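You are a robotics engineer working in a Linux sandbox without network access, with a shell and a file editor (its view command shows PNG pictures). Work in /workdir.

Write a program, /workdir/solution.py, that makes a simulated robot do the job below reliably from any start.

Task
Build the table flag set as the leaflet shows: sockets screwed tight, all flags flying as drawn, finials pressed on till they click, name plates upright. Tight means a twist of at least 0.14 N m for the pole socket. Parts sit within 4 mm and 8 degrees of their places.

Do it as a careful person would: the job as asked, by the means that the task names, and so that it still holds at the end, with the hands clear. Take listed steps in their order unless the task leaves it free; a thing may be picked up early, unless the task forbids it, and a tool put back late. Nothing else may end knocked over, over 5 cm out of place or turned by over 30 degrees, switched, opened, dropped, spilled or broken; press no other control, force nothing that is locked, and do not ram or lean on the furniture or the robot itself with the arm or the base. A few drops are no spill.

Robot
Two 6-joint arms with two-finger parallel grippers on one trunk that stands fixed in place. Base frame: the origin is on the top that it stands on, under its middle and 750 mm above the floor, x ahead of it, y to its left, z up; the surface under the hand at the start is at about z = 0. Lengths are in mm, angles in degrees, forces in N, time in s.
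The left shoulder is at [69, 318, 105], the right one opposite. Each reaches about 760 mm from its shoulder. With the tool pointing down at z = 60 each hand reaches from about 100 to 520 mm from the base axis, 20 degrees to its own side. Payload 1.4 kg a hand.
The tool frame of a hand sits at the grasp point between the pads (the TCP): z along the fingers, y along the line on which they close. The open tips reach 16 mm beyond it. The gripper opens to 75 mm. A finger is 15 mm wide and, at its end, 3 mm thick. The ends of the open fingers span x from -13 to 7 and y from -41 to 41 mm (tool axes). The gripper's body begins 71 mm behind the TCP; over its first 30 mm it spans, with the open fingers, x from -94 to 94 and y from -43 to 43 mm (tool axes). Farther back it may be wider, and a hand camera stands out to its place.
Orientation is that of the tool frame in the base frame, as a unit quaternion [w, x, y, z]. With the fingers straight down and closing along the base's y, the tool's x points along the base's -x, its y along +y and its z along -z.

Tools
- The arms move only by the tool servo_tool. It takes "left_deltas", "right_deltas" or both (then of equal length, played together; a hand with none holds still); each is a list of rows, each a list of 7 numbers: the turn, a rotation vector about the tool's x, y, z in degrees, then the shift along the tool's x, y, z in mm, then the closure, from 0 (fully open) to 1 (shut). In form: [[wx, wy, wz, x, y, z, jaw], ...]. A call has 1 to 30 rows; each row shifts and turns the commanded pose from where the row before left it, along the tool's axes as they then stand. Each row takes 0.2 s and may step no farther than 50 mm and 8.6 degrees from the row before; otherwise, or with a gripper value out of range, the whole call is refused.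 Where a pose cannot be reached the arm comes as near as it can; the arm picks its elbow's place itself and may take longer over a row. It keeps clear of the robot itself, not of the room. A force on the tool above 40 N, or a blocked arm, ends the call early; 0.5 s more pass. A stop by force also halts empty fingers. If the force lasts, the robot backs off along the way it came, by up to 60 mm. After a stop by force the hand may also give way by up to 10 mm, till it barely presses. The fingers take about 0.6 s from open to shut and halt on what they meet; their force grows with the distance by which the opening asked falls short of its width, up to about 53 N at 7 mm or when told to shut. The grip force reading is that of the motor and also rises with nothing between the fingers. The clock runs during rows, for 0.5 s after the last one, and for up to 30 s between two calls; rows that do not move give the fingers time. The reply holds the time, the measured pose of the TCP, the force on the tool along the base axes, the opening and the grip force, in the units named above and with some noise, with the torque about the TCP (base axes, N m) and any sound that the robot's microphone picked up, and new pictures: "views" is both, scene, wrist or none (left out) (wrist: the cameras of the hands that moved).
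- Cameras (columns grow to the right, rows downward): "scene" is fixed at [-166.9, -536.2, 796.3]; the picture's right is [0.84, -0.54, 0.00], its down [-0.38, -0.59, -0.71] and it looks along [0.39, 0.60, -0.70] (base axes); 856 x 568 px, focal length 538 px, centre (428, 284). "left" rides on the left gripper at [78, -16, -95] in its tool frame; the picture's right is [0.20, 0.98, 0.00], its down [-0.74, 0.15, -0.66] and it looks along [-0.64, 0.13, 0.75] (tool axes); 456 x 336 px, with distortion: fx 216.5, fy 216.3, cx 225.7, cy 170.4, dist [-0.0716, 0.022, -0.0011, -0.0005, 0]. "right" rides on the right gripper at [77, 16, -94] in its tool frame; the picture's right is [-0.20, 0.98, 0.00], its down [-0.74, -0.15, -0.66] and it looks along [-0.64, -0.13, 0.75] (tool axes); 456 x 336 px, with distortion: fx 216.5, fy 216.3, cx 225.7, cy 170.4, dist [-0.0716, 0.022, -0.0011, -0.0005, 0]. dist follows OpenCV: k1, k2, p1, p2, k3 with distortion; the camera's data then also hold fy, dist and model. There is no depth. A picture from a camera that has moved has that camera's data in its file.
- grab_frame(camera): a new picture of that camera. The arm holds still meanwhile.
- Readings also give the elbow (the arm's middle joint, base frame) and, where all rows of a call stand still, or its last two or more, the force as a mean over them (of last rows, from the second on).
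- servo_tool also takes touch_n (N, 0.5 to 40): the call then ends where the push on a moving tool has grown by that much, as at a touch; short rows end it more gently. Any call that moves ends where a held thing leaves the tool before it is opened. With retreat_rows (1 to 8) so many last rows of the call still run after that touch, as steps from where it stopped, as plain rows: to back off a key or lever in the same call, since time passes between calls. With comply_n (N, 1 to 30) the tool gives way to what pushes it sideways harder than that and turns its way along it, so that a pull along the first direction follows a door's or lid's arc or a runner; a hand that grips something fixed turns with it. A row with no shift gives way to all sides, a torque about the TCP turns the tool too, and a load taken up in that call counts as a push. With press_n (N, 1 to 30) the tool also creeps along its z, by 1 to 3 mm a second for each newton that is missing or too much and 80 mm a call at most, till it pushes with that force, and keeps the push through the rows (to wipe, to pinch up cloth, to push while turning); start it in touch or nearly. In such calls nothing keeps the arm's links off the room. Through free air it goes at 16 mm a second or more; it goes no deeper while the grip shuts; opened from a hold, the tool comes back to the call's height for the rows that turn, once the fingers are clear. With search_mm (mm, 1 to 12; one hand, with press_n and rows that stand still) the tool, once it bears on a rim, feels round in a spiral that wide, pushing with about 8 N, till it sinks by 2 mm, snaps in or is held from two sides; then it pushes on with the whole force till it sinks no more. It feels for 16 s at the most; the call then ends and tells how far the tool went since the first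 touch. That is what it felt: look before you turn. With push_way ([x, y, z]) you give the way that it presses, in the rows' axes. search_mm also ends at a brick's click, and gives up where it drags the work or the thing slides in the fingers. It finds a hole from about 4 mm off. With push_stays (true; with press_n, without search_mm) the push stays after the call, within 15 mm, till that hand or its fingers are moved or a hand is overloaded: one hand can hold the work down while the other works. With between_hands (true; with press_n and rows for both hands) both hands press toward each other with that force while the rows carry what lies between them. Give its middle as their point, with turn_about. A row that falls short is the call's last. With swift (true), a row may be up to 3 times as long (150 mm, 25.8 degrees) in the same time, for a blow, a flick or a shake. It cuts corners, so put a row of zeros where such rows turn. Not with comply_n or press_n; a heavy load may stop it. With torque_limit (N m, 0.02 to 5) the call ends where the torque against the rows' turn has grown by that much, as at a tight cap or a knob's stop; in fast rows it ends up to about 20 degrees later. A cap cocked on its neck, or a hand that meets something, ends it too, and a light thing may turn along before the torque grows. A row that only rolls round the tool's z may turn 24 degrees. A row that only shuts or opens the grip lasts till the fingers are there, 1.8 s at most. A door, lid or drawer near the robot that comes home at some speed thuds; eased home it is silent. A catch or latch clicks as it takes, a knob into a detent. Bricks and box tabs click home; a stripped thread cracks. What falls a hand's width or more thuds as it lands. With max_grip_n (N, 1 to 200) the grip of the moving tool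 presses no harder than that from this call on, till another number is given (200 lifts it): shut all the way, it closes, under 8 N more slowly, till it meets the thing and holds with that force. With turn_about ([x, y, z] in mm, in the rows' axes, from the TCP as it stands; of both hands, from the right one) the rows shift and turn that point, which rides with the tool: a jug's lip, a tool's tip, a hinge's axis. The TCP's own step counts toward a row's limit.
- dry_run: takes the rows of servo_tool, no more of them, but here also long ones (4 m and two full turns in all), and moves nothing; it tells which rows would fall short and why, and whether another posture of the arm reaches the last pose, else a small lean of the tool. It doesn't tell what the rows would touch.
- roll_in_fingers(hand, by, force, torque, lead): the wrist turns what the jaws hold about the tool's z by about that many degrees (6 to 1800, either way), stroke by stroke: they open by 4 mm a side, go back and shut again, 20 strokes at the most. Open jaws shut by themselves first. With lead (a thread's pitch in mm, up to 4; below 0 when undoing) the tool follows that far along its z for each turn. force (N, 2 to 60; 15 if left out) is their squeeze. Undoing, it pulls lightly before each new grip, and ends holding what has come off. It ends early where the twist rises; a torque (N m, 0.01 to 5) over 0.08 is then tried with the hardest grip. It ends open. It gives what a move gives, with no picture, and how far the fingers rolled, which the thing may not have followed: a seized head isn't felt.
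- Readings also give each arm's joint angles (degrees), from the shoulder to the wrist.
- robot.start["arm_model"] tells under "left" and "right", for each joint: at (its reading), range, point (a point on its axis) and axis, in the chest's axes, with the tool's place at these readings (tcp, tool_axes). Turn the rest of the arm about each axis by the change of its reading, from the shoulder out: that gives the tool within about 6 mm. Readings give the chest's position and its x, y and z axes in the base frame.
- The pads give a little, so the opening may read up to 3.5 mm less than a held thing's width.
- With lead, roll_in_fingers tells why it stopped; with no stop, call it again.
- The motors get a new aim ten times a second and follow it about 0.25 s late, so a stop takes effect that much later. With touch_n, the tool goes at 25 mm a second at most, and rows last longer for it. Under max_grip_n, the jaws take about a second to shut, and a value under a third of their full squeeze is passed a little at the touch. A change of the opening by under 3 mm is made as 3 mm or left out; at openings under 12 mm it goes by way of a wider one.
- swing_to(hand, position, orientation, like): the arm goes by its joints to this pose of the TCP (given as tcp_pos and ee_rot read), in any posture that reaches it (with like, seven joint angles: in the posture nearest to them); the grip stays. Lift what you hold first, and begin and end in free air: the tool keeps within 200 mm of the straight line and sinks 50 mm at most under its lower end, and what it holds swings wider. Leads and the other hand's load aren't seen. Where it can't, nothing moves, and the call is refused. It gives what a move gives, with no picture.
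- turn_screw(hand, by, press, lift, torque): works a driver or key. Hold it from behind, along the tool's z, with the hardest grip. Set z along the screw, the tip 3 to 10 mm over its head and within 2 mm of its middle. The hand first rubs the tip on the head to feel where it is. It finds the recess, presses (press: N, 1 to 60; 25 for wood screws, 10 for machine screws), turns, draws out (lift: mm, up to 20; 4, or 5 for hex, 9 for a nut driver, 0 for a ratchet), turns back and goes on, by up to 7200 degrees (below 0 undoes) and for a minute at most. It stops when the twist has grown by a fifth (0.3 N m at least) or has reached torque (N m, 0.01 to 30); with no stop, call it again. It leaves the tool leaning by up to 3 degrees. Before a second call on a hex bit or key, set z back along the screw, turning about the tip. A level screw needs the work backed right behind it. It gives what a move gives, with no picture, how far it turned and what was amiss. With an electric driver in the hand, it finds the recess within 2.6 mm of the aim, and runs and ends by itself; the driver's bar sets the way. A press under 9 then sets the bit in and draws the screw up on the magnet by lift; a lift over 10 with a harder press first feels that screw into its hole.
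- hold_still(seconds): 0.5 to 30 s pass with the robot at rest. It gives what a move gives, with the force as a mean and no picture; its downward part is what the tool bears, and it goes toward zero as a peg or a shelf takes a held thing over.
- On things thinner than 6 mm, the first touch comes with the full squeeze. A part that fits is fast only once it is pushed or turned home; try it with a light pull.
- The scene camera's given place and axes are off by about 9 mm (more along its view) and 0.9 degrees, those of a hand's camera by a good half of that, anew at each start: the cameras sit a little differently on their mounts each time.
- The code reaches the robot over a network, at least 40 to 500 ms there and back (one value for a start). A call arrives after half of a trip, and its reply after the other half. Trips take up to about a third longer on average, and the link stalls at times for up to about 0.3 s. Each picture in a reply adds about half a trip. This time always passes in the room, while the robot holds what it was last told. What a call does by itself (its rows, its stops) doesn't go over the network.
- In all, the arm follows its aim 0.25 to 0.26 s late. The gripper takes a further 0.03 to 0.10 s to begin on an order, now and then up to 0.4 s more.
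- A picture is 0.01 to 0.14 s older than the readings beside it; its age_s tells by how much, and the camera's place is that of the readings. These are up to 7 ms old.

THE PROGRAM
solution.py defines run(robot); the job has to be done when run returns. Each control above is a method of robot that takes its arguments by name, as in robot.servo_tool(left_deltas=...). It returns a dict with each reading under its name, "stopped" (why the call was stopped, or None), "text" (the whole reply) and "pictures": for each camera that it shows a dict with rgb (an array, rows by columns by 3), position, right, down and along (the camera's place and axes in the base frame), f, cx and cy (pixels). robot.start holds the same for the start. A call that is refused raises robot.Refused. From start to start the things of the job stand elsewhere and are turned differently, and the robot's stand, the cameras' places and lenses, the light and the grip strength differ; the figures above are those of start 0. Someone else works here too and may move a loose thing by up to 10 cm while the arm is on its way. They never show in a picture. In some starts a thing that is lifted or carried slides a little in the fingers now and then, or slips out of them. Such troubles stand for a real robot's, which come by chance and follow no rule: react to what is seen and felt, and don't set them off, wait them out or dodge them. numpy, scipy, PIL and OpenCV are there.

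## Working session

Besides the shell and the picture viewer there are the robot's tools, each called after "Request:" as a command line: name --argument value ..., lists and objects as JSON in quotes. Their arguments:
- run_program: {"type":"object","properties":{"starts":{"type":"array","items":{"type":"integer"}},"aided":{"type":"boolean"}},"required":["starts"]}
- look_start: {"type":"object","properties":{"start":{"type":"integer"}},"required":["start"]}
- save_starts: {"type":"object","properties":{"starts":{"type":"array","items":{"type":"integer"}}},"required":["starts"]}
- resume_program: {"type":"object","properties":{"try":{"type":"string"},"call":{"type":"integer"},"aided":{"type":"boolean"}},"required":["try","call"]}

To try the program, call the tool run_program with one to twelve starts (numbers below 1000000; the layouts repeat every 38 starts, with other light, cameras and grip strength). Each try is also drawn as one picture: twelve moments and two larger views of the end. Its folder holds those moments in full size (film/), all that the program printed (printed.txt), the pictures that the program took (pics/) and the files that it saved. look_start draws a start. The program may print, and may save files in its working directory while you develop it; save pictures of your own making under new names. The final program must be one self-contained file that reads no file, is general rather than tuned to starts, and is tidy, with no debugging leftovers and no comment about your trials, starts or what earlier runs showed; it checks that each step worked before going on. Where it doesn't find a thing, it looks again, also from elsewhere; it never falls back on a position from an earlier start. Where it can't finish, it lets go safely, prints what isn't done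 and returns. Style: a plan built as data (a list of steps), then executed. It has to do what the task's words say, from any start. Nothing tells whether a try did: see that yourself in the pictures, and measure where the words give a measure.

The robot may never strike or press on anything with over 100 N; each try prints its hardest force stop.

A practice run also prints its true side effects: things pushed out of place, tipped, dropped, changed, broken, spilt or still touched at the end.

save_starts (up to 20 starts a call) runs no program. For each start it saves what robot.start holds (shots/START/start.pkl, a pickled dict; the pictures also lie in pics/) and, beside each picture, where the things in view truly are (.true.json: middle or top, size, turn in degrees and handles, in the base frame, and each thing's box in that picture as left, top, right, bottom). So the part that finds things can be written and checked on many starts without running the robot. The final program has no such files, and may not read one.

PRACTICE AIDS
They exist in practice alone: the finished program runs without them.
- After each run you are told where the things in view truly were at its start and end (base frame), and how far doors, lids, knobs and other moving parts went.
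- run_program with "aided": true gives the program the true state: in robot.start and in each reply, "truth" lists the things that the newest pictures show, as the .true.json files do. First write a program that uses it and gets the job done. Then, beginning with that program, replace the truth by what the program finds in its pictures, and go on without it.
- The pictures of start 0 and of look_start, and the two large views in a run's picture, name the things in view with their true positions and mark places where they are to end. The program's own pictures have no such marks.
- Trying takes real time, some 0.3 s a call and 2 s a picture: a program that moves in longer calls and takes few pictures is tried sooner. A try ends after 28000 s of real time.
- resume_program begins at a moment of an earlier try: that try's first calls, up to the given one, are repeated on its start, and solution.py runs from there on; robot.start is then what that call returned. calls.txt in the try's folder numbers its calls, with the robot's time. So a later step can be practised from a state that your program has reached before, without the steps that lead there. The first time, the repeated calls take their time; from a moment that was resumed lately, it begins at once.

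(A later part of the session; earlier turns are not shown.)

View /workdir/runs/044_start74/film.png

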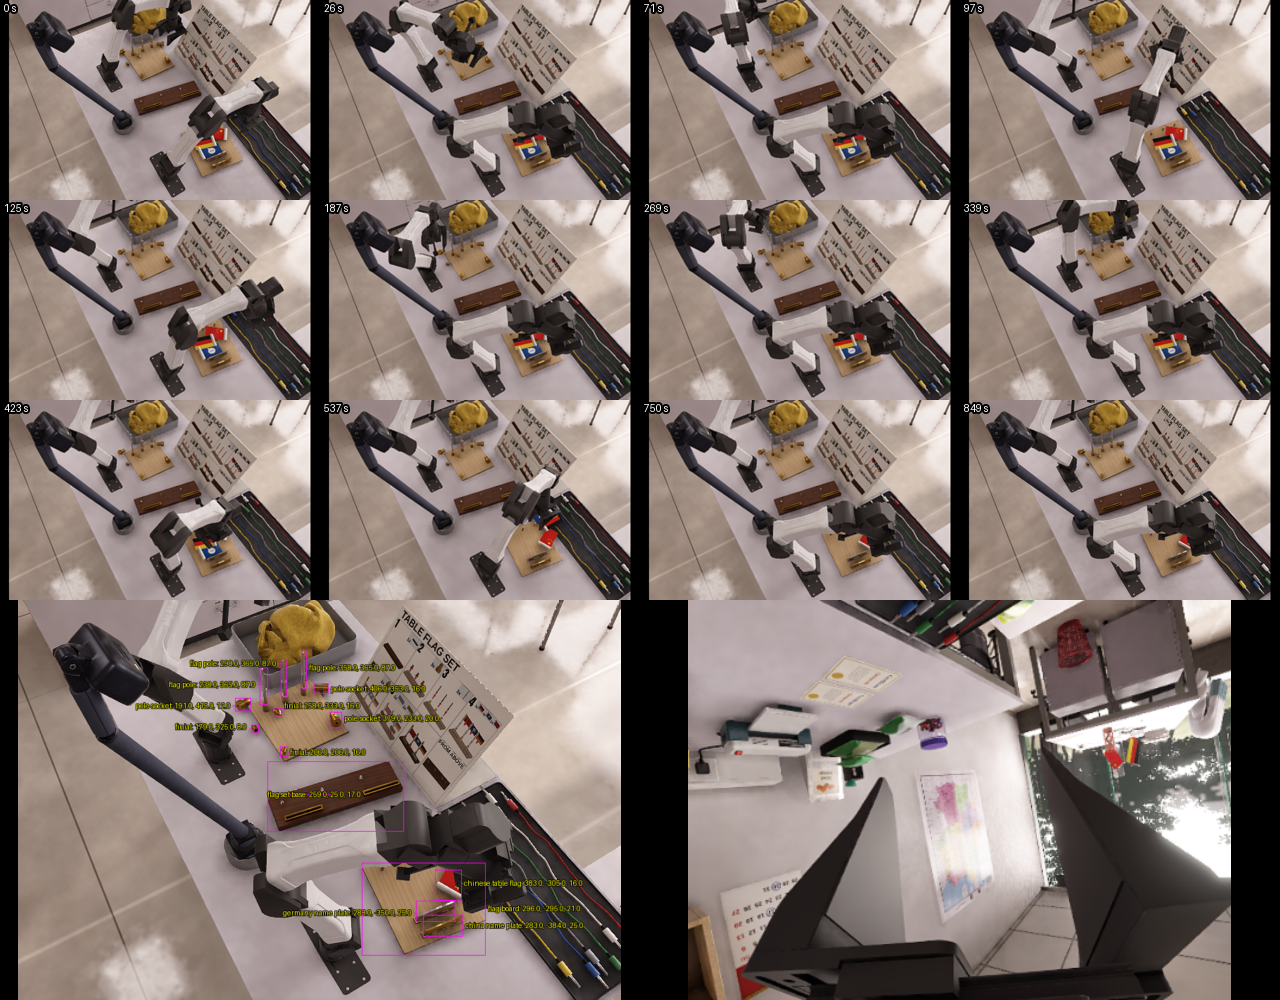

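```bash
cd /workdir && cat src/p_flags.py
```

```text
# ---------------------------------------------------------------- flags

SLEEVE_GRIPS = Grips(FLAGS[0], 14.6, 28, 20, lambda x, height, tilt, depth: ((height - 30) / 20) ** 2 + ((abs(tilt) - 65) / 50) ** 2 + ((depth - 6) / 7) ** 2,
                     [0], (22, 36, 48), ROUND, both_ways(range(30, 151, 10)), (4, 9), rolls=True)
PINCH_GRIPS = Grips(FLAGS[0], 14.6, 22, 20, lambda x, height, tilt, depth: 8 / np.maximum(overhang(tilt, depth), 0.1) + ((height - 30) / 20) ** 2 + ((abs(tilt) - 90) / 16) ** 2,
                    [0], (18, 30, 42), both_ways([*range(52, 73, 4), *range(108, 129, 4)]), both_ways(range(70, 111, 10)), np.arange(11.5, 16, 0.7), press=2.5, rolls=True)
CLOTH_GRIPS = Grips(FLAGS[0], 1.2, 18, 20, lambda x, height, tilt, depth: 1 + ((x - 30) / 35) ** 2 + ((abs(tilt) - 55) / 60) ** 2,
                    (25, 50, 78), (14, 30, 46), (0, 180), np.arange(-170, 171, 10), (8,))
FLAG_END_GRIPS = Grips(FLAGS[0], 60, 72, 15, lambda x, height, tilt, depth: 2 + ((depth - 8) / 7) ** 2,
                       [0], [0], (0, 180), np.arange(-180, 180, 7.5), (6, 9.5, 12), shift(z=30) @ turn(X, 90))
FLAG_GRIPS = (SLEEVE_GRIPS, PINCH_GRIPS, CLOTH_GRIPS, FLAG_END_GRIPS)
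FLAG_RESTS = tuple((lying, (0, -10, 10)) for lying in FLAGS[0].rests[1:])
CLOTH_TOP = COLLAR_TOP + 58
PULL, TUGS, ROCKING = 70.0, (8, 16, 23, 29), 16.0  # the room, the forces and the degrees to and fro for drawing one flag from another


def free_swing(cell, flag, k):
    """The angles from the base's x, to either side, at which a flag can hang on its pole and still be swung home."""
    angles = np.arange(0, 360, 10)
    balls = moved_balls(seat(cell, STUDS[k], COLLAR_TOP) @ turn(Z, angles), flag.kind.balls)
    free = gap_to_things(balls, cell.others(flag, cell.mounted[POLE, k])) > 2
    return np.r_[0, angles[1:][np.cumprod(free[1:]) > 0], -angles[1:][np.cumprod(free[:0:-1]) > 0]]


def flag_errand(cell, flag, k):
    yaws = np.unique(wrap(free_swing(cell, flag, k)))
    goals = seat(cell, STUDS[k], COLLAR_TOP) @ turn(Z, yaws)
    cloths = [obstacle("cloth", other.kind.solids[1:], other.pose) for other in cell.all(*FLAGS) if other in cell.mounted.values()]
    gaps = gap_to_things(moved_balls(goals, flag.kind.balls[flag.kind.balls[:, X] > 10]), cloths)
    goal_costs = (yaws != 0) * (1 + np.abs(yaws) / 70 + 8 * ramp(gaps, 16, 3))

    def move(arm, grips, grasps, costs):
        return None if grips is FLAG_END_GRIPS else cheapest_move(cell, arm, flag, grips, grasps, costs, goals, goal_costs, POLE_TOP - COLLAR_TOP + 17)

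    return Errand(flag, FLAG_GRIPS, 40, move, FLAG_RESTS)


def covered(cell, flag):
    """Whether another loose flag lies on this one."""
    others = [other for other in cell.loose(*FLAGS) if other is not flag]
    rising = moved_balls(shift(z=np.array([10, 20, 30])) @ flag.pose, flag.kind.balls)
    return not cell.holder(flag) and gap_to_things(rising, others).min() < -0.5


def wedging(poses, other):
    """How deep the cloth of a flag at these poses is in the sleeve of another, or the other's cloth in its sleeve."""
    cloth, relative = np.column_stack(grid(np.linspace(7, 91, 22), [0], np.linspace(2, 58, 15))), inverse(other.pose) @ poses
    return -np.min([FLAGS[0].solids[0].distance(carry(T, cloth)).min(-1) for T in (relative, inverse(relative))], 0)


def stuck_to(flag, flags, depth=2.5):
    return [other for other in flags if other is not flag and wedging(flag.pose, other) > depth]


def junction(flag, other):
    """Where two flags are stuck together, as a frame whose y is square to the cloth that sticks in a sleeve."""
    spots = np.column_stack(grid(np.linspace(7, 91, 43), [0], np.linspace(2, 58, 29)))
    gaps = [FLAGS[0].solids[0].distance(carry(inverse(two.pose) @ one.pose, spots)) for one, two in ((flag, other), (other, flag))]
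    cloth, gaps = min(zip((flag, other), gaps), key=lambda pair: np.sort(pair[1])[:20].sum())
    return cloth.pose @ shift(*spots[gaps < max(gaps.min(), 0) + 1].mean(0))


def way_out(flag, other, handy=np.zeros(3)):
    """The direction, in a flag's frame and along the cloth that is stuck, in which it soon comes free of another; best near a handy one."""
    ways = (junction(flag, other) @ turn(Y, np.arange(0, 360, 10)))[:, :3, X]
    stuck = wedging(pose(position=ways[:, None] * np.arange(100, -1, -4)[:, None]) @ flag.pose, other) > -3
    return ways[(stuck.argmax(1) + ways @ (3 * unit(flag.middle() - other.middle()) + 12 * handy)).argmax()] @ flag.pose[:3, :3]


def grip_against(way):
    """The move of an errand that wants a thing in a hand which can draw it that way, in the thing's frame, along its fingers."""
    return lambda arm, grips, grasps, costs: any_grip(arm, grips, grasps, costs + 5 * (1 + grasps[:, :3, Z] @ way))


def tug(giver, taker, way):
    """Has two hands draw their flags apart ever harder, one of them rocking its flag; tells whether they came apart."""
    hands, joint = (giver, taker), junction(taker.held, giver.held)
    starts = [hand.tool for hand in hands]

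    def bear(hand, force, tool):
        posture = hand.postures(tool)
        aim = hand.build.read_joints(posture, 0) + hand.push_offset(posture, force, way)
        hand.servo(np.linspace(hand.aim, aim, int(np.abs(aim - hand.aim).max() / 2.5) + 3)[1:])
        return offset(starts[0] @ inverse(giver.tool) @ taker.tool @ inverse(starts[1]) @ joint, joint)[:3] @ way

    for hand in hands:
        hand.set_opening(0, max_grip_n=200)
    parted = False
    try:
        for force, angle in itertools.product(TUGS, ROCKING * np.array([0, 1, -1, 1, -1, 1, -1, 0])):
            rocked = joint @ turn(Y, angle) @ inverse(joint) @ starts[1]
            if angle == 0:
                bear(giver, -force, starts[0])
            apart = bear(taker, force, rocked if taker.leeway(taker.solve(rocked)) > 0 else starts[1])
            print(f"    tug {force} {angle} apart {apart:.1f}", untwist(inverse(joint) @ starts[0] @ inverse(giver.tool) @ taker.tool @ inverse(starts[1]) @ joint), giver.force, taker.force, giver.width, taker.width)
            if apart > 38:
                bear(giver, 0, starts[0])
                parted = bear(taker, 0, shift(*PULL * way) @ starts[1]) > PULL - 12
                break
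    finally:
        for hand, start in zip(hands, starts) if not parted else ():
            bear(hand, 0, start)
    return parted


def pull_apart(cell, knot):
    """Lifts flags that are stuck together, passes them on till a hand has a firm grip on the midmost, and pulls the others off it."""
    poses, links = {flag: flag.pose for flag in knot}, {flag: len(stuck_to(flag, knot)) for flag in knot}
    first = easiest(cell, [Errand(flag, FLAG_GRIPS[:3], 40, grip_against(way_out(flag, stuck_to(flag, knot)[0]))) for flag in knot])
    arm = fetch(cell, first.thing.kind, lambda *_: first, None).arm
    while len(poses) > 1:
        arm.riders = {flag: inverse(poses[arm.held]) @ at for flag, at in poses.items() if flag is not arm.held}
        arm.set_opening(0)
        midmost, taker = links[arm.held] >= len(poses) - 1, cell.other(arm)
        flag = (min if midmost else max)(arm.riders, key=links.get)
        way = way_out(flag, arm.held, arm.tool[:3, Z])
        pulls = midmost and arm.grips is not PINCH_GRIPS
        print("    tangle", arm.name, arm.held.kind.name, flag.kind.name, pulls, way, flag.pose[:3, :3] @ way @ arm.tool[:3, :3])
        meet(cell, arm, Errand(flag, (CLOTH_GRIPS, SLEEVE_GRIPS), 0, grip_against(way)), PULL * way * pulls)
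        if not pulls:
            arm.riders, taker.riders = {}, {other: inverse(poses[flag]) @ at for other, at in poses.items() if other is not flag}
            hand_over(cell, arm)
            arm = taker
            continue
        riders, arm.riders = arm.riders, {other: at for other, at in arm.riders.items() if other is not flag}
        try:
            if not tug(arm, taker, flag.pose[:3, :3] @ way):
                raise Trouble("the flags don't come apart")
        except Trouble:
            let_go(taker)
            arm.riders = riders
            withdraw(taker, 50)
            cell.park(taker)
            raise
        del poses[flag]
        cell.busy = None
        check_grip(taker)
        put_away(cell, taker)
    put_away(cell, arm)


def untangle_flags(cell):
    flags = cell.all(*FLAGS)
    for count in range(4):
        for arm in cell.arms:
            if arm.held is not None:
                put_away(cell, arm)
        for flag in flags:
            if count or cell.troubles or stuck_to(flag, flags, -3):
                locate(cell, flag)
        knot = [flag for flag in flags if stuck_to(flag, flags)]
        if not knot:
            return
        pull_apart(cell, knot)
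    raise Trouble("the flags don't come apart")


def hang_flag(cell, k):
    flag = cell.all(FLAGS[k])[0]
    if covered(cell, flag) and not cell.troubles:
        raise Trouble(f"the {flag.kind.name} lies under another")
    if (FLAGS[k - 1], k - 1) in cell.mounted:
        fly_flag(cell, k - 1, 25, 65)  # the end of its cloth leaves no room for a finger
    move = fetch(cell, FLAGS[k], flag_errand, k)
    arm = move.arm
    print("    flag yaw", heading(inverse(cell.base.pose) @ move.goal), arm.grips.width, arm.grips.opening)
    Insertion(cell, move, Thing(BARE_TOP, seat(cell, STUDS[k], POLE_TOP)), POLE_TOP - COLLAR_TOP, (1.3, 1.3), 10).run()
    lower(arm, seat(cell, STUDS[k], COLLAR_TOP), POLE_TOP - COLLAR_TOP, 20, max_grip_n=4)
    let_go(arm)
    flag.pose, cell.mounted[flag.kind, k] = seat(cell, STUDS[k], COLLAR_TOP) @ turn(Z, heading(inverse(cell.base.pose) @ flag.pose)), flag
    withdraw(arm)


def sight_flag(cell, k):
    """Finds how a flag hangs on its pole, and gives its angle from the base's x."""
    flag, pole = cell.mounted[FLAGS[k], k], cell.mounted[POLE, k]
    hung = seat(cell, STUDS[k], COLLAR_TOP) @ turn(Z, heading(inverse(cell.base.pose) @ flag.pose))
    views, others = [], cell.others(flag, pole)
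    for count in (2, 1, 1):
        views = look_round(cell, carry(hung, [(35, 0, 40)])[0], 190, count, views, skip=[flag, pole], elevation=50)
        best = max((fit_thing(flag.kind, start, views, others, (1.5, 1.5, 1, 1.2, 1.2, 8), pivot=(0, 0, 0))
                    for start in [hung] + likely_turns(flag.kind, hung, views, np.arange(0, 360, 4))), key=lambda seen: seen.score + seen.support)
        print(f"    flag seen {best.score:.2f} {best.support:.2f}", untwist(inverse(seat(cell, STUDS[k], COLLAR_TOP)) @ best.pose))
        if best.support > 0.6:
            break
    if not best.support > 0.4:
        check_seat(cell, flag.kind, k)
        raise Trouble(f"the {flag.kind.name} is not to be seen on its pole")
    flag.pose = best.pose
    return heading(inverse(cell.base.pose) @ flag.pose)


def best_push(cell, k, start, end):
    """An arm and a path of its tool that push the cloth from one angle round to another, or else half of the way."""
    flag, axis, way = cell.mounted[FLAGS[k], k], seat(cell, STUDS[k], CLOTH_TOP), np.sign(end - start)
    axis[:2, 3] = flag.at(0, 0, 52)[:2] if abs(start) < 30 else cell.mounted[POLE, k].at(0, 0, 135)[:2]

    def path(postures, radius, angles):
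        return touching_poses(axis @ turn(Z, angles) @ shift(radius) @ turn(Z, 90 - 90 * way), postures, 13)

    choices = []
    for share, radius, arm in itertools.product((1, 0.5), (72, 55, 38), cell.free_arms()):
        if choices and share < 1:
            break
        ends = start - 12 * way, start + share * (end - start)
        space = cell.space(arm, arm.hand(0), [flag])
        space.things.append(obstacle("sleeve", flag.kind.solids[:1], flag.pose))
        cost, posture = best_poke(space, path(POKES, radius, np.linspace(*ends, int(abs(ends[1] - ends[0]) / 25) + 2)), 40)
        if np.isfinite(cost):
            angles = ends[0] + (ends[1] - ends[0]) * np.r_[0, eased(int(abs(ends[1] - ends[0]) / 3) + 3)]
            choices.append((cost + (72 - radius) / 12, arm, path(posture[None], radius, angles)[0]))
    if not choices:
        raise Trouble(f"no finger gets to the {flag.kind.name}")
    return min(choices, key=lambda choice: choice[0])[1:]


def fly_flag(cell, k, within=3, goal=0):
    """Swings a flag round its pole with a fingertip till it flies along the base, or at an angle to it; tells how many pushes that took."""
    flag, way, overshoot = cell.mounted[FLAGS[k], k], 0, 0
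    for count in range(8):
        angle, cell.zones = sight_flag(cell, k), []
        if abs(angle - goal) < max(within, 0.7 * count):
            return count
        overshoot = np.clip(overshoot + 0.8 * way * (angle - goal), -5, 5) if abs(angle - goal) < 8 else 0
        swing = free_swing(cell, flag, k)
        if abs(angle) > 90 and not swing.min() - 20 < angle < swing.max() + 20:
            angle -= np.sign(angle) * 360
        way = np.sign(goal - angle)
        arm, tools = best_push(cell, k, angle, goal - way * min(overshoot, abs(goal - angle) - 0.5))
        print("    push", arm.name, angle, 180 - lean(tools[0]), len(tools))
        cell.go(arm, arm.postures(shift(z=POKE_RISE) @ tools[0]), 0)
        poke(arm, tools)
        flag.pose = seat(cell, STUDS[k], COLLAR_TOP) @ turn(Z, goal)
        cell.zones = [obstacle("swing of the cloth", [lathe([(0, 93), (60, 93)])], flag.pose)]
    raise Trouble(f"the {flag.kind.name} doesn't stay where it is pushed")


def fit_flag(cell, k):
    if (FLAGS[k], k) not in cell.mounted:
        hang_flag(cell, k)
    fly_flag(cell, k)
    if (FLAGS[k - 1], k - 1) in cell.mounted:
        fly_flag(cell, k - 1)


def check_flags(cell):
    """Looks at every flag again, and sets right those that have been brushed aside."""
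    for _ in range(3):
        if not sum(fly_flag(cell, k, 4) for k in (2, 1, 0)):
            return
    raise Trouble("the flags don't all stay along the base")
```

```bash
cd /workdir && cat t85.py; for s in 56 60 74; do echo $s; ls runs/044_start$s/views | sed 's/.pkl//' | sort -n | awk '$1>70' | tr '\n' ' '; echo; done; cat tt.py
```

```text
from vv import *
ims=[]
for a in sys.argv[1:]:
    run,cs=a.split(':'); run=run if 'start' in run else '041_start'+run
    for c in cs.split(','):
        v=vload(run,int(c)); im=np.clip(v.rgb*v.gains*1.15,0,255).astype(np.uint8)[::-1,::-1,::-1].copy()
        cv2.putText(im,f'{run[-2:]} {c}',(3,12),0,.45,(255,255,0),1); ims.append(im)
cv2.imwrite('v/a.png',mont(ims,3))
56
0072 0075 0080 0089 0093 0096 0099 0102 0104 0106 0108 0111 0114 0116 0118 0120 0122 0124 0126 0129 0131 0133 0135 0137 
60
0072 0074 0076 0078 0080 0085 0094 0098 0101 0104 0106 0108 0111 0114 0116 0118 0120 0122 0124 0126 0131 0140 0144 0147 0150 0152 0154 0156 0159 0161 0164 0166 0168 0171 0175 0177 0179 0182 0186 0189 0191 0194 0196 0198 0200 0202 0204 0206 0209 0211 0213 0216 0219 0222 0224 0227 0230 0233 0236 0238 0241 0245 0247 0249 0251 0253 0256 0260 0262 0264 0267 0271 0273 0290 0293 0297 0301 0310 0314 0317 0320 0322 0324 0326 0328 0331 0334 0336 0339 0341 0344 0346 0348 0351 0353 
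74
0071 0074 0077 0080 0083 0086 0088 0090 0092 0095 0098 0101 0104 0106 0108 0110 0113 0116 0119 0121 0125 0127 0129 0131 0133 0135 0137 0142 0151 0155 0158 0161 0165 0167 0169 0171 0173 0175 0177 0179 0181 0183 0187 0189 0192 0195 0197 0199 0202 0205 0207 0211 0214 0219 0221 0223 0225 0227 0230 0232 0235 0237 0239 0241 0244 0246 0248 0250 0252 0254 0256 0258 0262 0265 
import pickle,glob
def truth_at(run,call):
    T=pickle.load(open(f'/workdir/runs/{run}/views/{call:04d}.pkl','rb'))['truth'] or []
    if not isinstance(T,list): T=sum([v if isinstance(v,list) else v['things'] for v in T.values()],[])
    return T
def vcalls(run): return sorted(int(f[-8:-4]) for f in glob.glob(f'/workdir/runs/{run}/views/*.pkl'))
def track(run,name,lo,hi,near=None):
    last=None
    for c in vcalls(run):
        if lo<=c<=hi:
            s=sorted({(*map(int,t['centre']),int(t['yaw']),int(t['tilt'])) for t in truth_at(run,c) if name in t['name'] and 'yaw' in t and (near is None or abs(t['centre'][0]-near[0])+abs(t['centre'][1]-near[1])<near[2])})
            if s and s!=last: print(c,*s,end='; '); last=s
    print()
```

```bash
cd /workdir && for s in 56 60 74; do echo == $s; cut -c1-170 runs/044_start$s/out.txt | tail -n +4 | grep -v "EXP open\|EXP shaken" | head -70; done
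```

```text
== 56
## find the parts 0
== ck 63 clock 138 cpu 40 next 0 pull apart any flags that are stuck together
## pull apart any flags that are stuck together 0
    German flag scores 0.72 0.92 (known 0.72 0.92), 2.0 mm from where it was, lean 1
    office flag scores 0.82 0.88 (known 0.75 0.88), 1.3 mm from where it was, lean 90
EXP areas [('German flag', 'office flag', np.int64(412))] call 72
EXP pry 8.542071597604037 right 46 28 [np.float64(0.862008031307063), np.float64(0.9551867226896462)] 0.0
      line up 0.5 1.0634952576539882 [-0.03  0.42 -0.03  0.18 -0.08 -0.03] 103
EXP down [-2.59 -3.95 -0.02 -0.64  0.56 -0.11] [1.7 0.9 4.2]
    German flag scores 0.72 0.95 (known 0.04 0.16), 61.7 mm from where it was, lean 4
    German flag scores 0.65 0.86 (known 0.04 0.13), 59.8 mm from where it was, lean 2
    flag board seen 0.74 0.77 [-1.49 11.43 -0.02] [-0.25  0.06 -0.32]
the German flag is not where it was
    flag board scores 0.78 0.88 (known 0.58 0.56), 11.3 mm from where it was, lean 1
    flag board scores 0.73 0.86 (known 0.56 0.48), 10.9 mm from where it was, lean 0
    German flag scores 0.60 0.84 (known 0.05 0.30), 51.3 mm from where it was, lean 2
    German flag scores 0.59 0.84 (known 0.06 0.32), 50.6 mm from where it was, lean 2
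    office flag scores 0.18 0.09 (known 0.03 0.11), 52.8 mm from where it was, lean 6
    flag board seen 0.68 0.73 [-0.98  1.04  0.44] [-0.04 -0.29  0.18]
the office flag is not where it was
    office flag scores 0.75 0.91 (known 0.75 0.91), 1.1 mm from where it was, lean 90
    Chinese flag scores 0.87 0.92 (known 0.67 0.56), 10.2 mm from where it was, lean 88
    Chinese flag scores 0.88 0.92 (known 0.55 0.49), 10.4 mm from where it was, lean 88
    flag board seen 0.77 0.90 [-0.13  0.75  1.2 ] [-0.04 -0.05 -0.01]
EXP areas [('German flag', 'office flag', np.int64(400))] call 137
EXP no pry
## end
the flag set is built
end clock 390.7 cpu 66 calls 138
== 60
## find the parts 0
== ck 69 clock 203 cpu 50 next 0 pull apart any flags that are stuck together
## pull apart any flags that are stuck together 0
    German flag scores 0.81 0.87 (known 0.72 0.87), 1.1 mm from where it was, lean 90
    Chinese flag scores 0.64 0.83 (known 0.52 0.83), 1.0 mm from where it was, lean 91
EXP areas [('German flag', 'Chinese flag', np.int64(608))] call 78
EXP pry -1.7991774563407417 right 35 39 [np.float64(0.9870149033215228), np.float64(0.9591428137791196)] 0.0
      line up 0.5 0.2843856500000592 [-0.01 -0.03 -0.33  0.13  0.03 -0.06] 109
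EXP down [-1.72  0.14  0.71 -0.13  0.1   0.  ] [-1.1 -0.5  4.7]
    office flag scores 0.56 0.66 (known 0.56 0.66), 1.4 mm from where it was, lean 1
    office flag scores 0.60 0.70 (known 0.60 0.70), 1.4 mm from where it was, lean 1
    office flag scores 0.66 0.74 (known 0.66 0.74), 1.2 mm from where it was, lean 1
    flag board seen 0.40 0.90 [-0.46  0.11  0.23] [-0.38 -0.04  0.05]
    German flag scores 0.75 0.83 (known 0.75 0.83), 7.9 mm from where it was, lean 90
    German flag scores 0.78 0.81 (known 0.67 0.69), 8.0 mm from where it was, lean 90
    flag board seen 0.47 0.95 [-0.13  0.05  0.36] [-0.45  0.13  0.01]
    Chinese flag scores 0.78 0.89 (known 0.32 0.56), 11.3 mm from where it was, lean 90
    Chinese flag scores 0.80 0.88 (known 0.37 0.50), 10.6 mm from where it was, lean 90
    flag board seen 0.34 0.94 [0.23 0.64 0.23] [-0.31  0.21 -0.02]
EXP areas [('German flag', 'Chinese flag', np.int64(596))] call 124
EXP pry -0.31125404831627945 right 38 36 [np.float64(0.9321889769496607), np.float64(0.9831642538517862)] 0.0
      line up 0.5 0.9300925108222234 [-0.09 -0.22  0.19 -0.34  0.07 -0.15] 219
EXP down [-0.78  1.17 -0.38 -0.14  0.17  0.13] [ 2.4 -0.1  5. ]
    office flag scores 0.33 0.37 (known 0.04 0.17), 151.3 mm from where it was, lean 91
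    office flag scores 0.04 0.19 (known 0.04 0.19), 2.3 mm from where it was, lean 6
    flag board seen 0.07 0.50 [-2.25 -0.32  0.53] [-0.41  0.07  0.39]
the office flag is not where it was
    office flag scores 0.25 0.18 (known 0.03 0.07), 67.9 mm from where it was, lean 8
    office flag scores 0.04 0.17 (known 0.03 0.08), 65.8 mm from where it was, lean 6
    flag board seen 0.68 0.80 [-3.18  0.87 -0.88] [-0.25  0.02  0.39]
the office flag is not where it was
    office flag scores 0.05 0.25 (known 0.05 0.25), 2.0 mm from where it was, lean 2
    flag board seen 0.07 0.53 [-1.51  0.32 -0.08] [-0.3   0.21  0.26]
the office flag is not where it was
TROUBLE at call 238 []
pull apart any flags that are stuck together: not every office flag is to be seen
== ck 238 clock 790 cpu 126 next 0 pull apart any flags that are stuck together
## pull apart any flags that are stuck together 1
    held up right [ 1.21  2.5   0.47 -4.05 -1.27  1.43] [-5.1 -5.5  8.5] 113
    German flag scores 0.31 0.36 (known 0.04 0.13), 85.3 mm from where it was, lean 7
    German flag scores 0.28 0.21 (known 0.04 0.13), 81.8 mm from where it was, lean 82
    German flag scores 0.30 0.33 (known 0.03 0.12), 62.7 mm from where it was, lean 98
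    flag board seen 0.38 0.79 [-1.49  2.22 -0.48] [-0.26  0.15  0.43]
    Chinese flag scores 0.34 0.39 (known 0.04 0.14), 112.7 mm from where it was, lean 97
    Chinese flag scores 0.35 0.31 (known 0.04 0.14), 73.7 mm from where it was, lean 89
    Chinese flag scores 0.48 0.47 (known 0.04 0.15), 85.9 mm from where it was, lean 67
    flag board seen 0.30 0.21 [-0.85  1.27 -0.99] [-0.31  0.05 -0.18]
the Chinese flag is not where it was
    flag board scores 0.58 0.50 (known 0.39 0.24), 16.0 mm from where it was, lean 2
    flag board scores 0.61 0.67 (known 0.31 0.22), 17.1 mm from where it was, lean 0
    flag board scores 0.66 0.77 (known 0.30 0.21), 17.5 mm from where it was, lean 0
    held up right [ 1.61  0.48  0.89 -3.44 -5.71  2.38] [ 4.5 -1.8  4.8] 108
    held up right [ 1.55  0.29  0.99 -3.85 -5.82  2.39] [ 5.1 -0.9  5.5] 129
    held up right [ 1.48  0.43  0.45 -3.63 -6.33  2.69] [6.4 1.3 5.8] 149
    held up right [ 1.57  0.39  0.74 -4.11 -5.8   2.59] [ 4.5 -1.   3.7] 169
    held up right [ 1.37  0.65  0.57 -3.73 -5.63  2.49] [6.8 0.7 6.1] 188
    held up right [ 1.25  0.53  0.49 -3.97 -5.91  2.48] [ 4.3 -2.1  4.3] 206
    held up right [ 1.65  0.42  0.74 -4.03 -5.61  2.29] [ 3.3 -4.7  3.4] 8
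the right arm finds no free way
    Chinese flag scores 0.53 0.63 (known 0.03 0.08), 98.5 mm from where it was, lean 82
    Chinese flag scores 0.72 0.73 (known 0.03 0.07), 76.4 mm from where it was, lean 72
EXP areas [('German flag', 'Chinese flag', np.int64(240))] call 293
EXP pry -4.824836582301552 right 8 66 [np.float64(0.9648228247200894), np.float64(0.8118463945071963)] 14.0
      line up 0.7 0.9372635543759776 [-0.1   0.11 -0.04 -0.03 -0.04 -0.12] 80
EXP down [-2.79  0.21 -2.67 -0.26  0.71  0.14] [-3.  -0.2  4.3]
    German flag scores 0.72 0.84 (known 0.04 0.13), 13.7 mm from where it was, lean 92
    German flag scores 0.68 0.84 (known 0.04 0.17), 13.8 mm from where it was, lean 92
    flag board seen 0.54 0.82 [-2.24  7.72 -0.05] [-0.13  0.02  0.99]
the German flag is not where it was
    flag board scores 0.90 0.93 (known 0.83 0.92), 7.1 mm from where it was, lean 0
== 74
## find the parts 0
== ck 121 clock 402 cpu 110 next 0 pull apart any flags that are stuck together
## pull apart any flags that are stuck together 0
    Chinese flag scores 0.67 0.81 (known 0.67 0.81), 0.5 mm from where it was, lean 89
    German flag scores 0.74 0.89 (known 0.74 0.89), 0.9 mm from where it was, lean 91
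    office flag scores 0.84 0.78 (known 0.69 0.78), 0.8 mm from where it was, lean 88
EXP areas [('Chinese flag', 'German flag', np.int64(272)), ('German flag', 'office flag', np.int64(448))] call 135
EXP pry -3.752439377505029 right 33 41 [np.float64(0.9551181035863685), np.float64(0.9723992807528976)] 0.0
      line up 0.5 0.6431065889025689 [-0.02  0.38 -0.4   0.11 -0.06 -0.21] 117
EXP down [-0.76  0.44  0.06  0.16  0.13  0.11] [2.6 1.5 5.4]
    held up right [-0.03  1.6  -0.22 -3.02  2.4   2.08] [-6.2 -3.6  4.2] 22
    Chinese flag scores 0.46 0.39 (known 0.03 0.10), 55.2 mm from where it was, lean 10
    Chinese flag scores 0.30 0.49 (known 0.03 0.11), 57.2 mm from where it was, lean 92
    Chinese flag scores 0.44 0.44 (known 0.04 0.17), 67.0 mm from where it was, lean 4
    flag board seen 0.42 0.45 [-0.9   0.4   0.43] [-0.41  0.03  0.09]
the Chinese flag is not where it was
    flag board scores 0.72 0.73 (known 0.72 0.73), 1.8 mm from where it was, lean 0
    Chinese flag scores 0.67 0.76 (known 0.03 0.11), 59.4 mm from where it was, lean 88
    Chinese flag scores 0.69 0.75 (known 0.03 0.10), 59.0 mm from where it was, lean 88
    German flag scores 0.31 0.21 (known 0.02 0.05), 136.0 mm from where it was, lean 7
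    German flag scores 0.03 0.11 (known 0.02 0.05), 50.6 mm from where it was, lean 7
    flag board seen 0.80 0.84 [ 0.92 -0.04  0.19] [ 0.1  -0.26  0.13]
the German flag is not where it was
    German flag scores 0.18 0.37 (known 0.05 0.25), 7.5 mm from where it was, lean 10
    flag board seen 0.00 nan [-0.08 -0.    0.41] [ 0.  -0.2 -0. ]
the German flag is not where it was
    flag board scores 0.78 0.78 (known 0.78 0.78), 0.7 mm from where it was, lean 1
    German flag scores 0.07 0.48 (known 0.07 0.48), 5.9 mm from where it was, lean 7
the German flag is not where it was
TROUBLE at call 241 []
pull apart any flags that are stuck together: the German flag doesn't show clearly
== ck 241 clock 769 cpu 153 next 0 pull apart any flags that are stuck together
## pull apart any flags that are stuck together 1
    Chinese flag scores 0.72 0.77 (known 0.72 0.77), 1.3 mm from where it was, lean 91
    office flag scores 0.02 0.04 (known 0.02 0.04), 1.0 mm from where it was, lean 87
    flag board seen 0.77 0.80 [ 0.9  -0.15  0.98] [ 0.11 -0.42  0.27]
the office flag is not where it was
    office flag scores 0.57 0.56 (known 0.04 0.15), 43.7 mm from where it was, lean 88
    office flag scores 0.47 0.51 (known 0.04 0.16), 43.5 mm from where it was, lean 88
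    office flag scores 0.40 0.48 (known 0.04 0.18), 43.4 mm from where it was, lean 89
    flag board seen 0.50 0.73 [0.2  0.08 1.42] [ 0.25 -0.36  0.06]
EXP areas [] call 265
EXP no pry
## end
the flag set is built
end clock 848.8 cpu 165 calls 267
```

```bash
cd /workdir && rm -f v/a.png && python t85.py 044_start56:75,80,89,93 044_start60:80,85,94,126,131,140,144,147 && ls -la v/a.png
```

```text
-rw-r--r-- 1 agent agent 3664941 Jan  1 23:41 v/a.png
```

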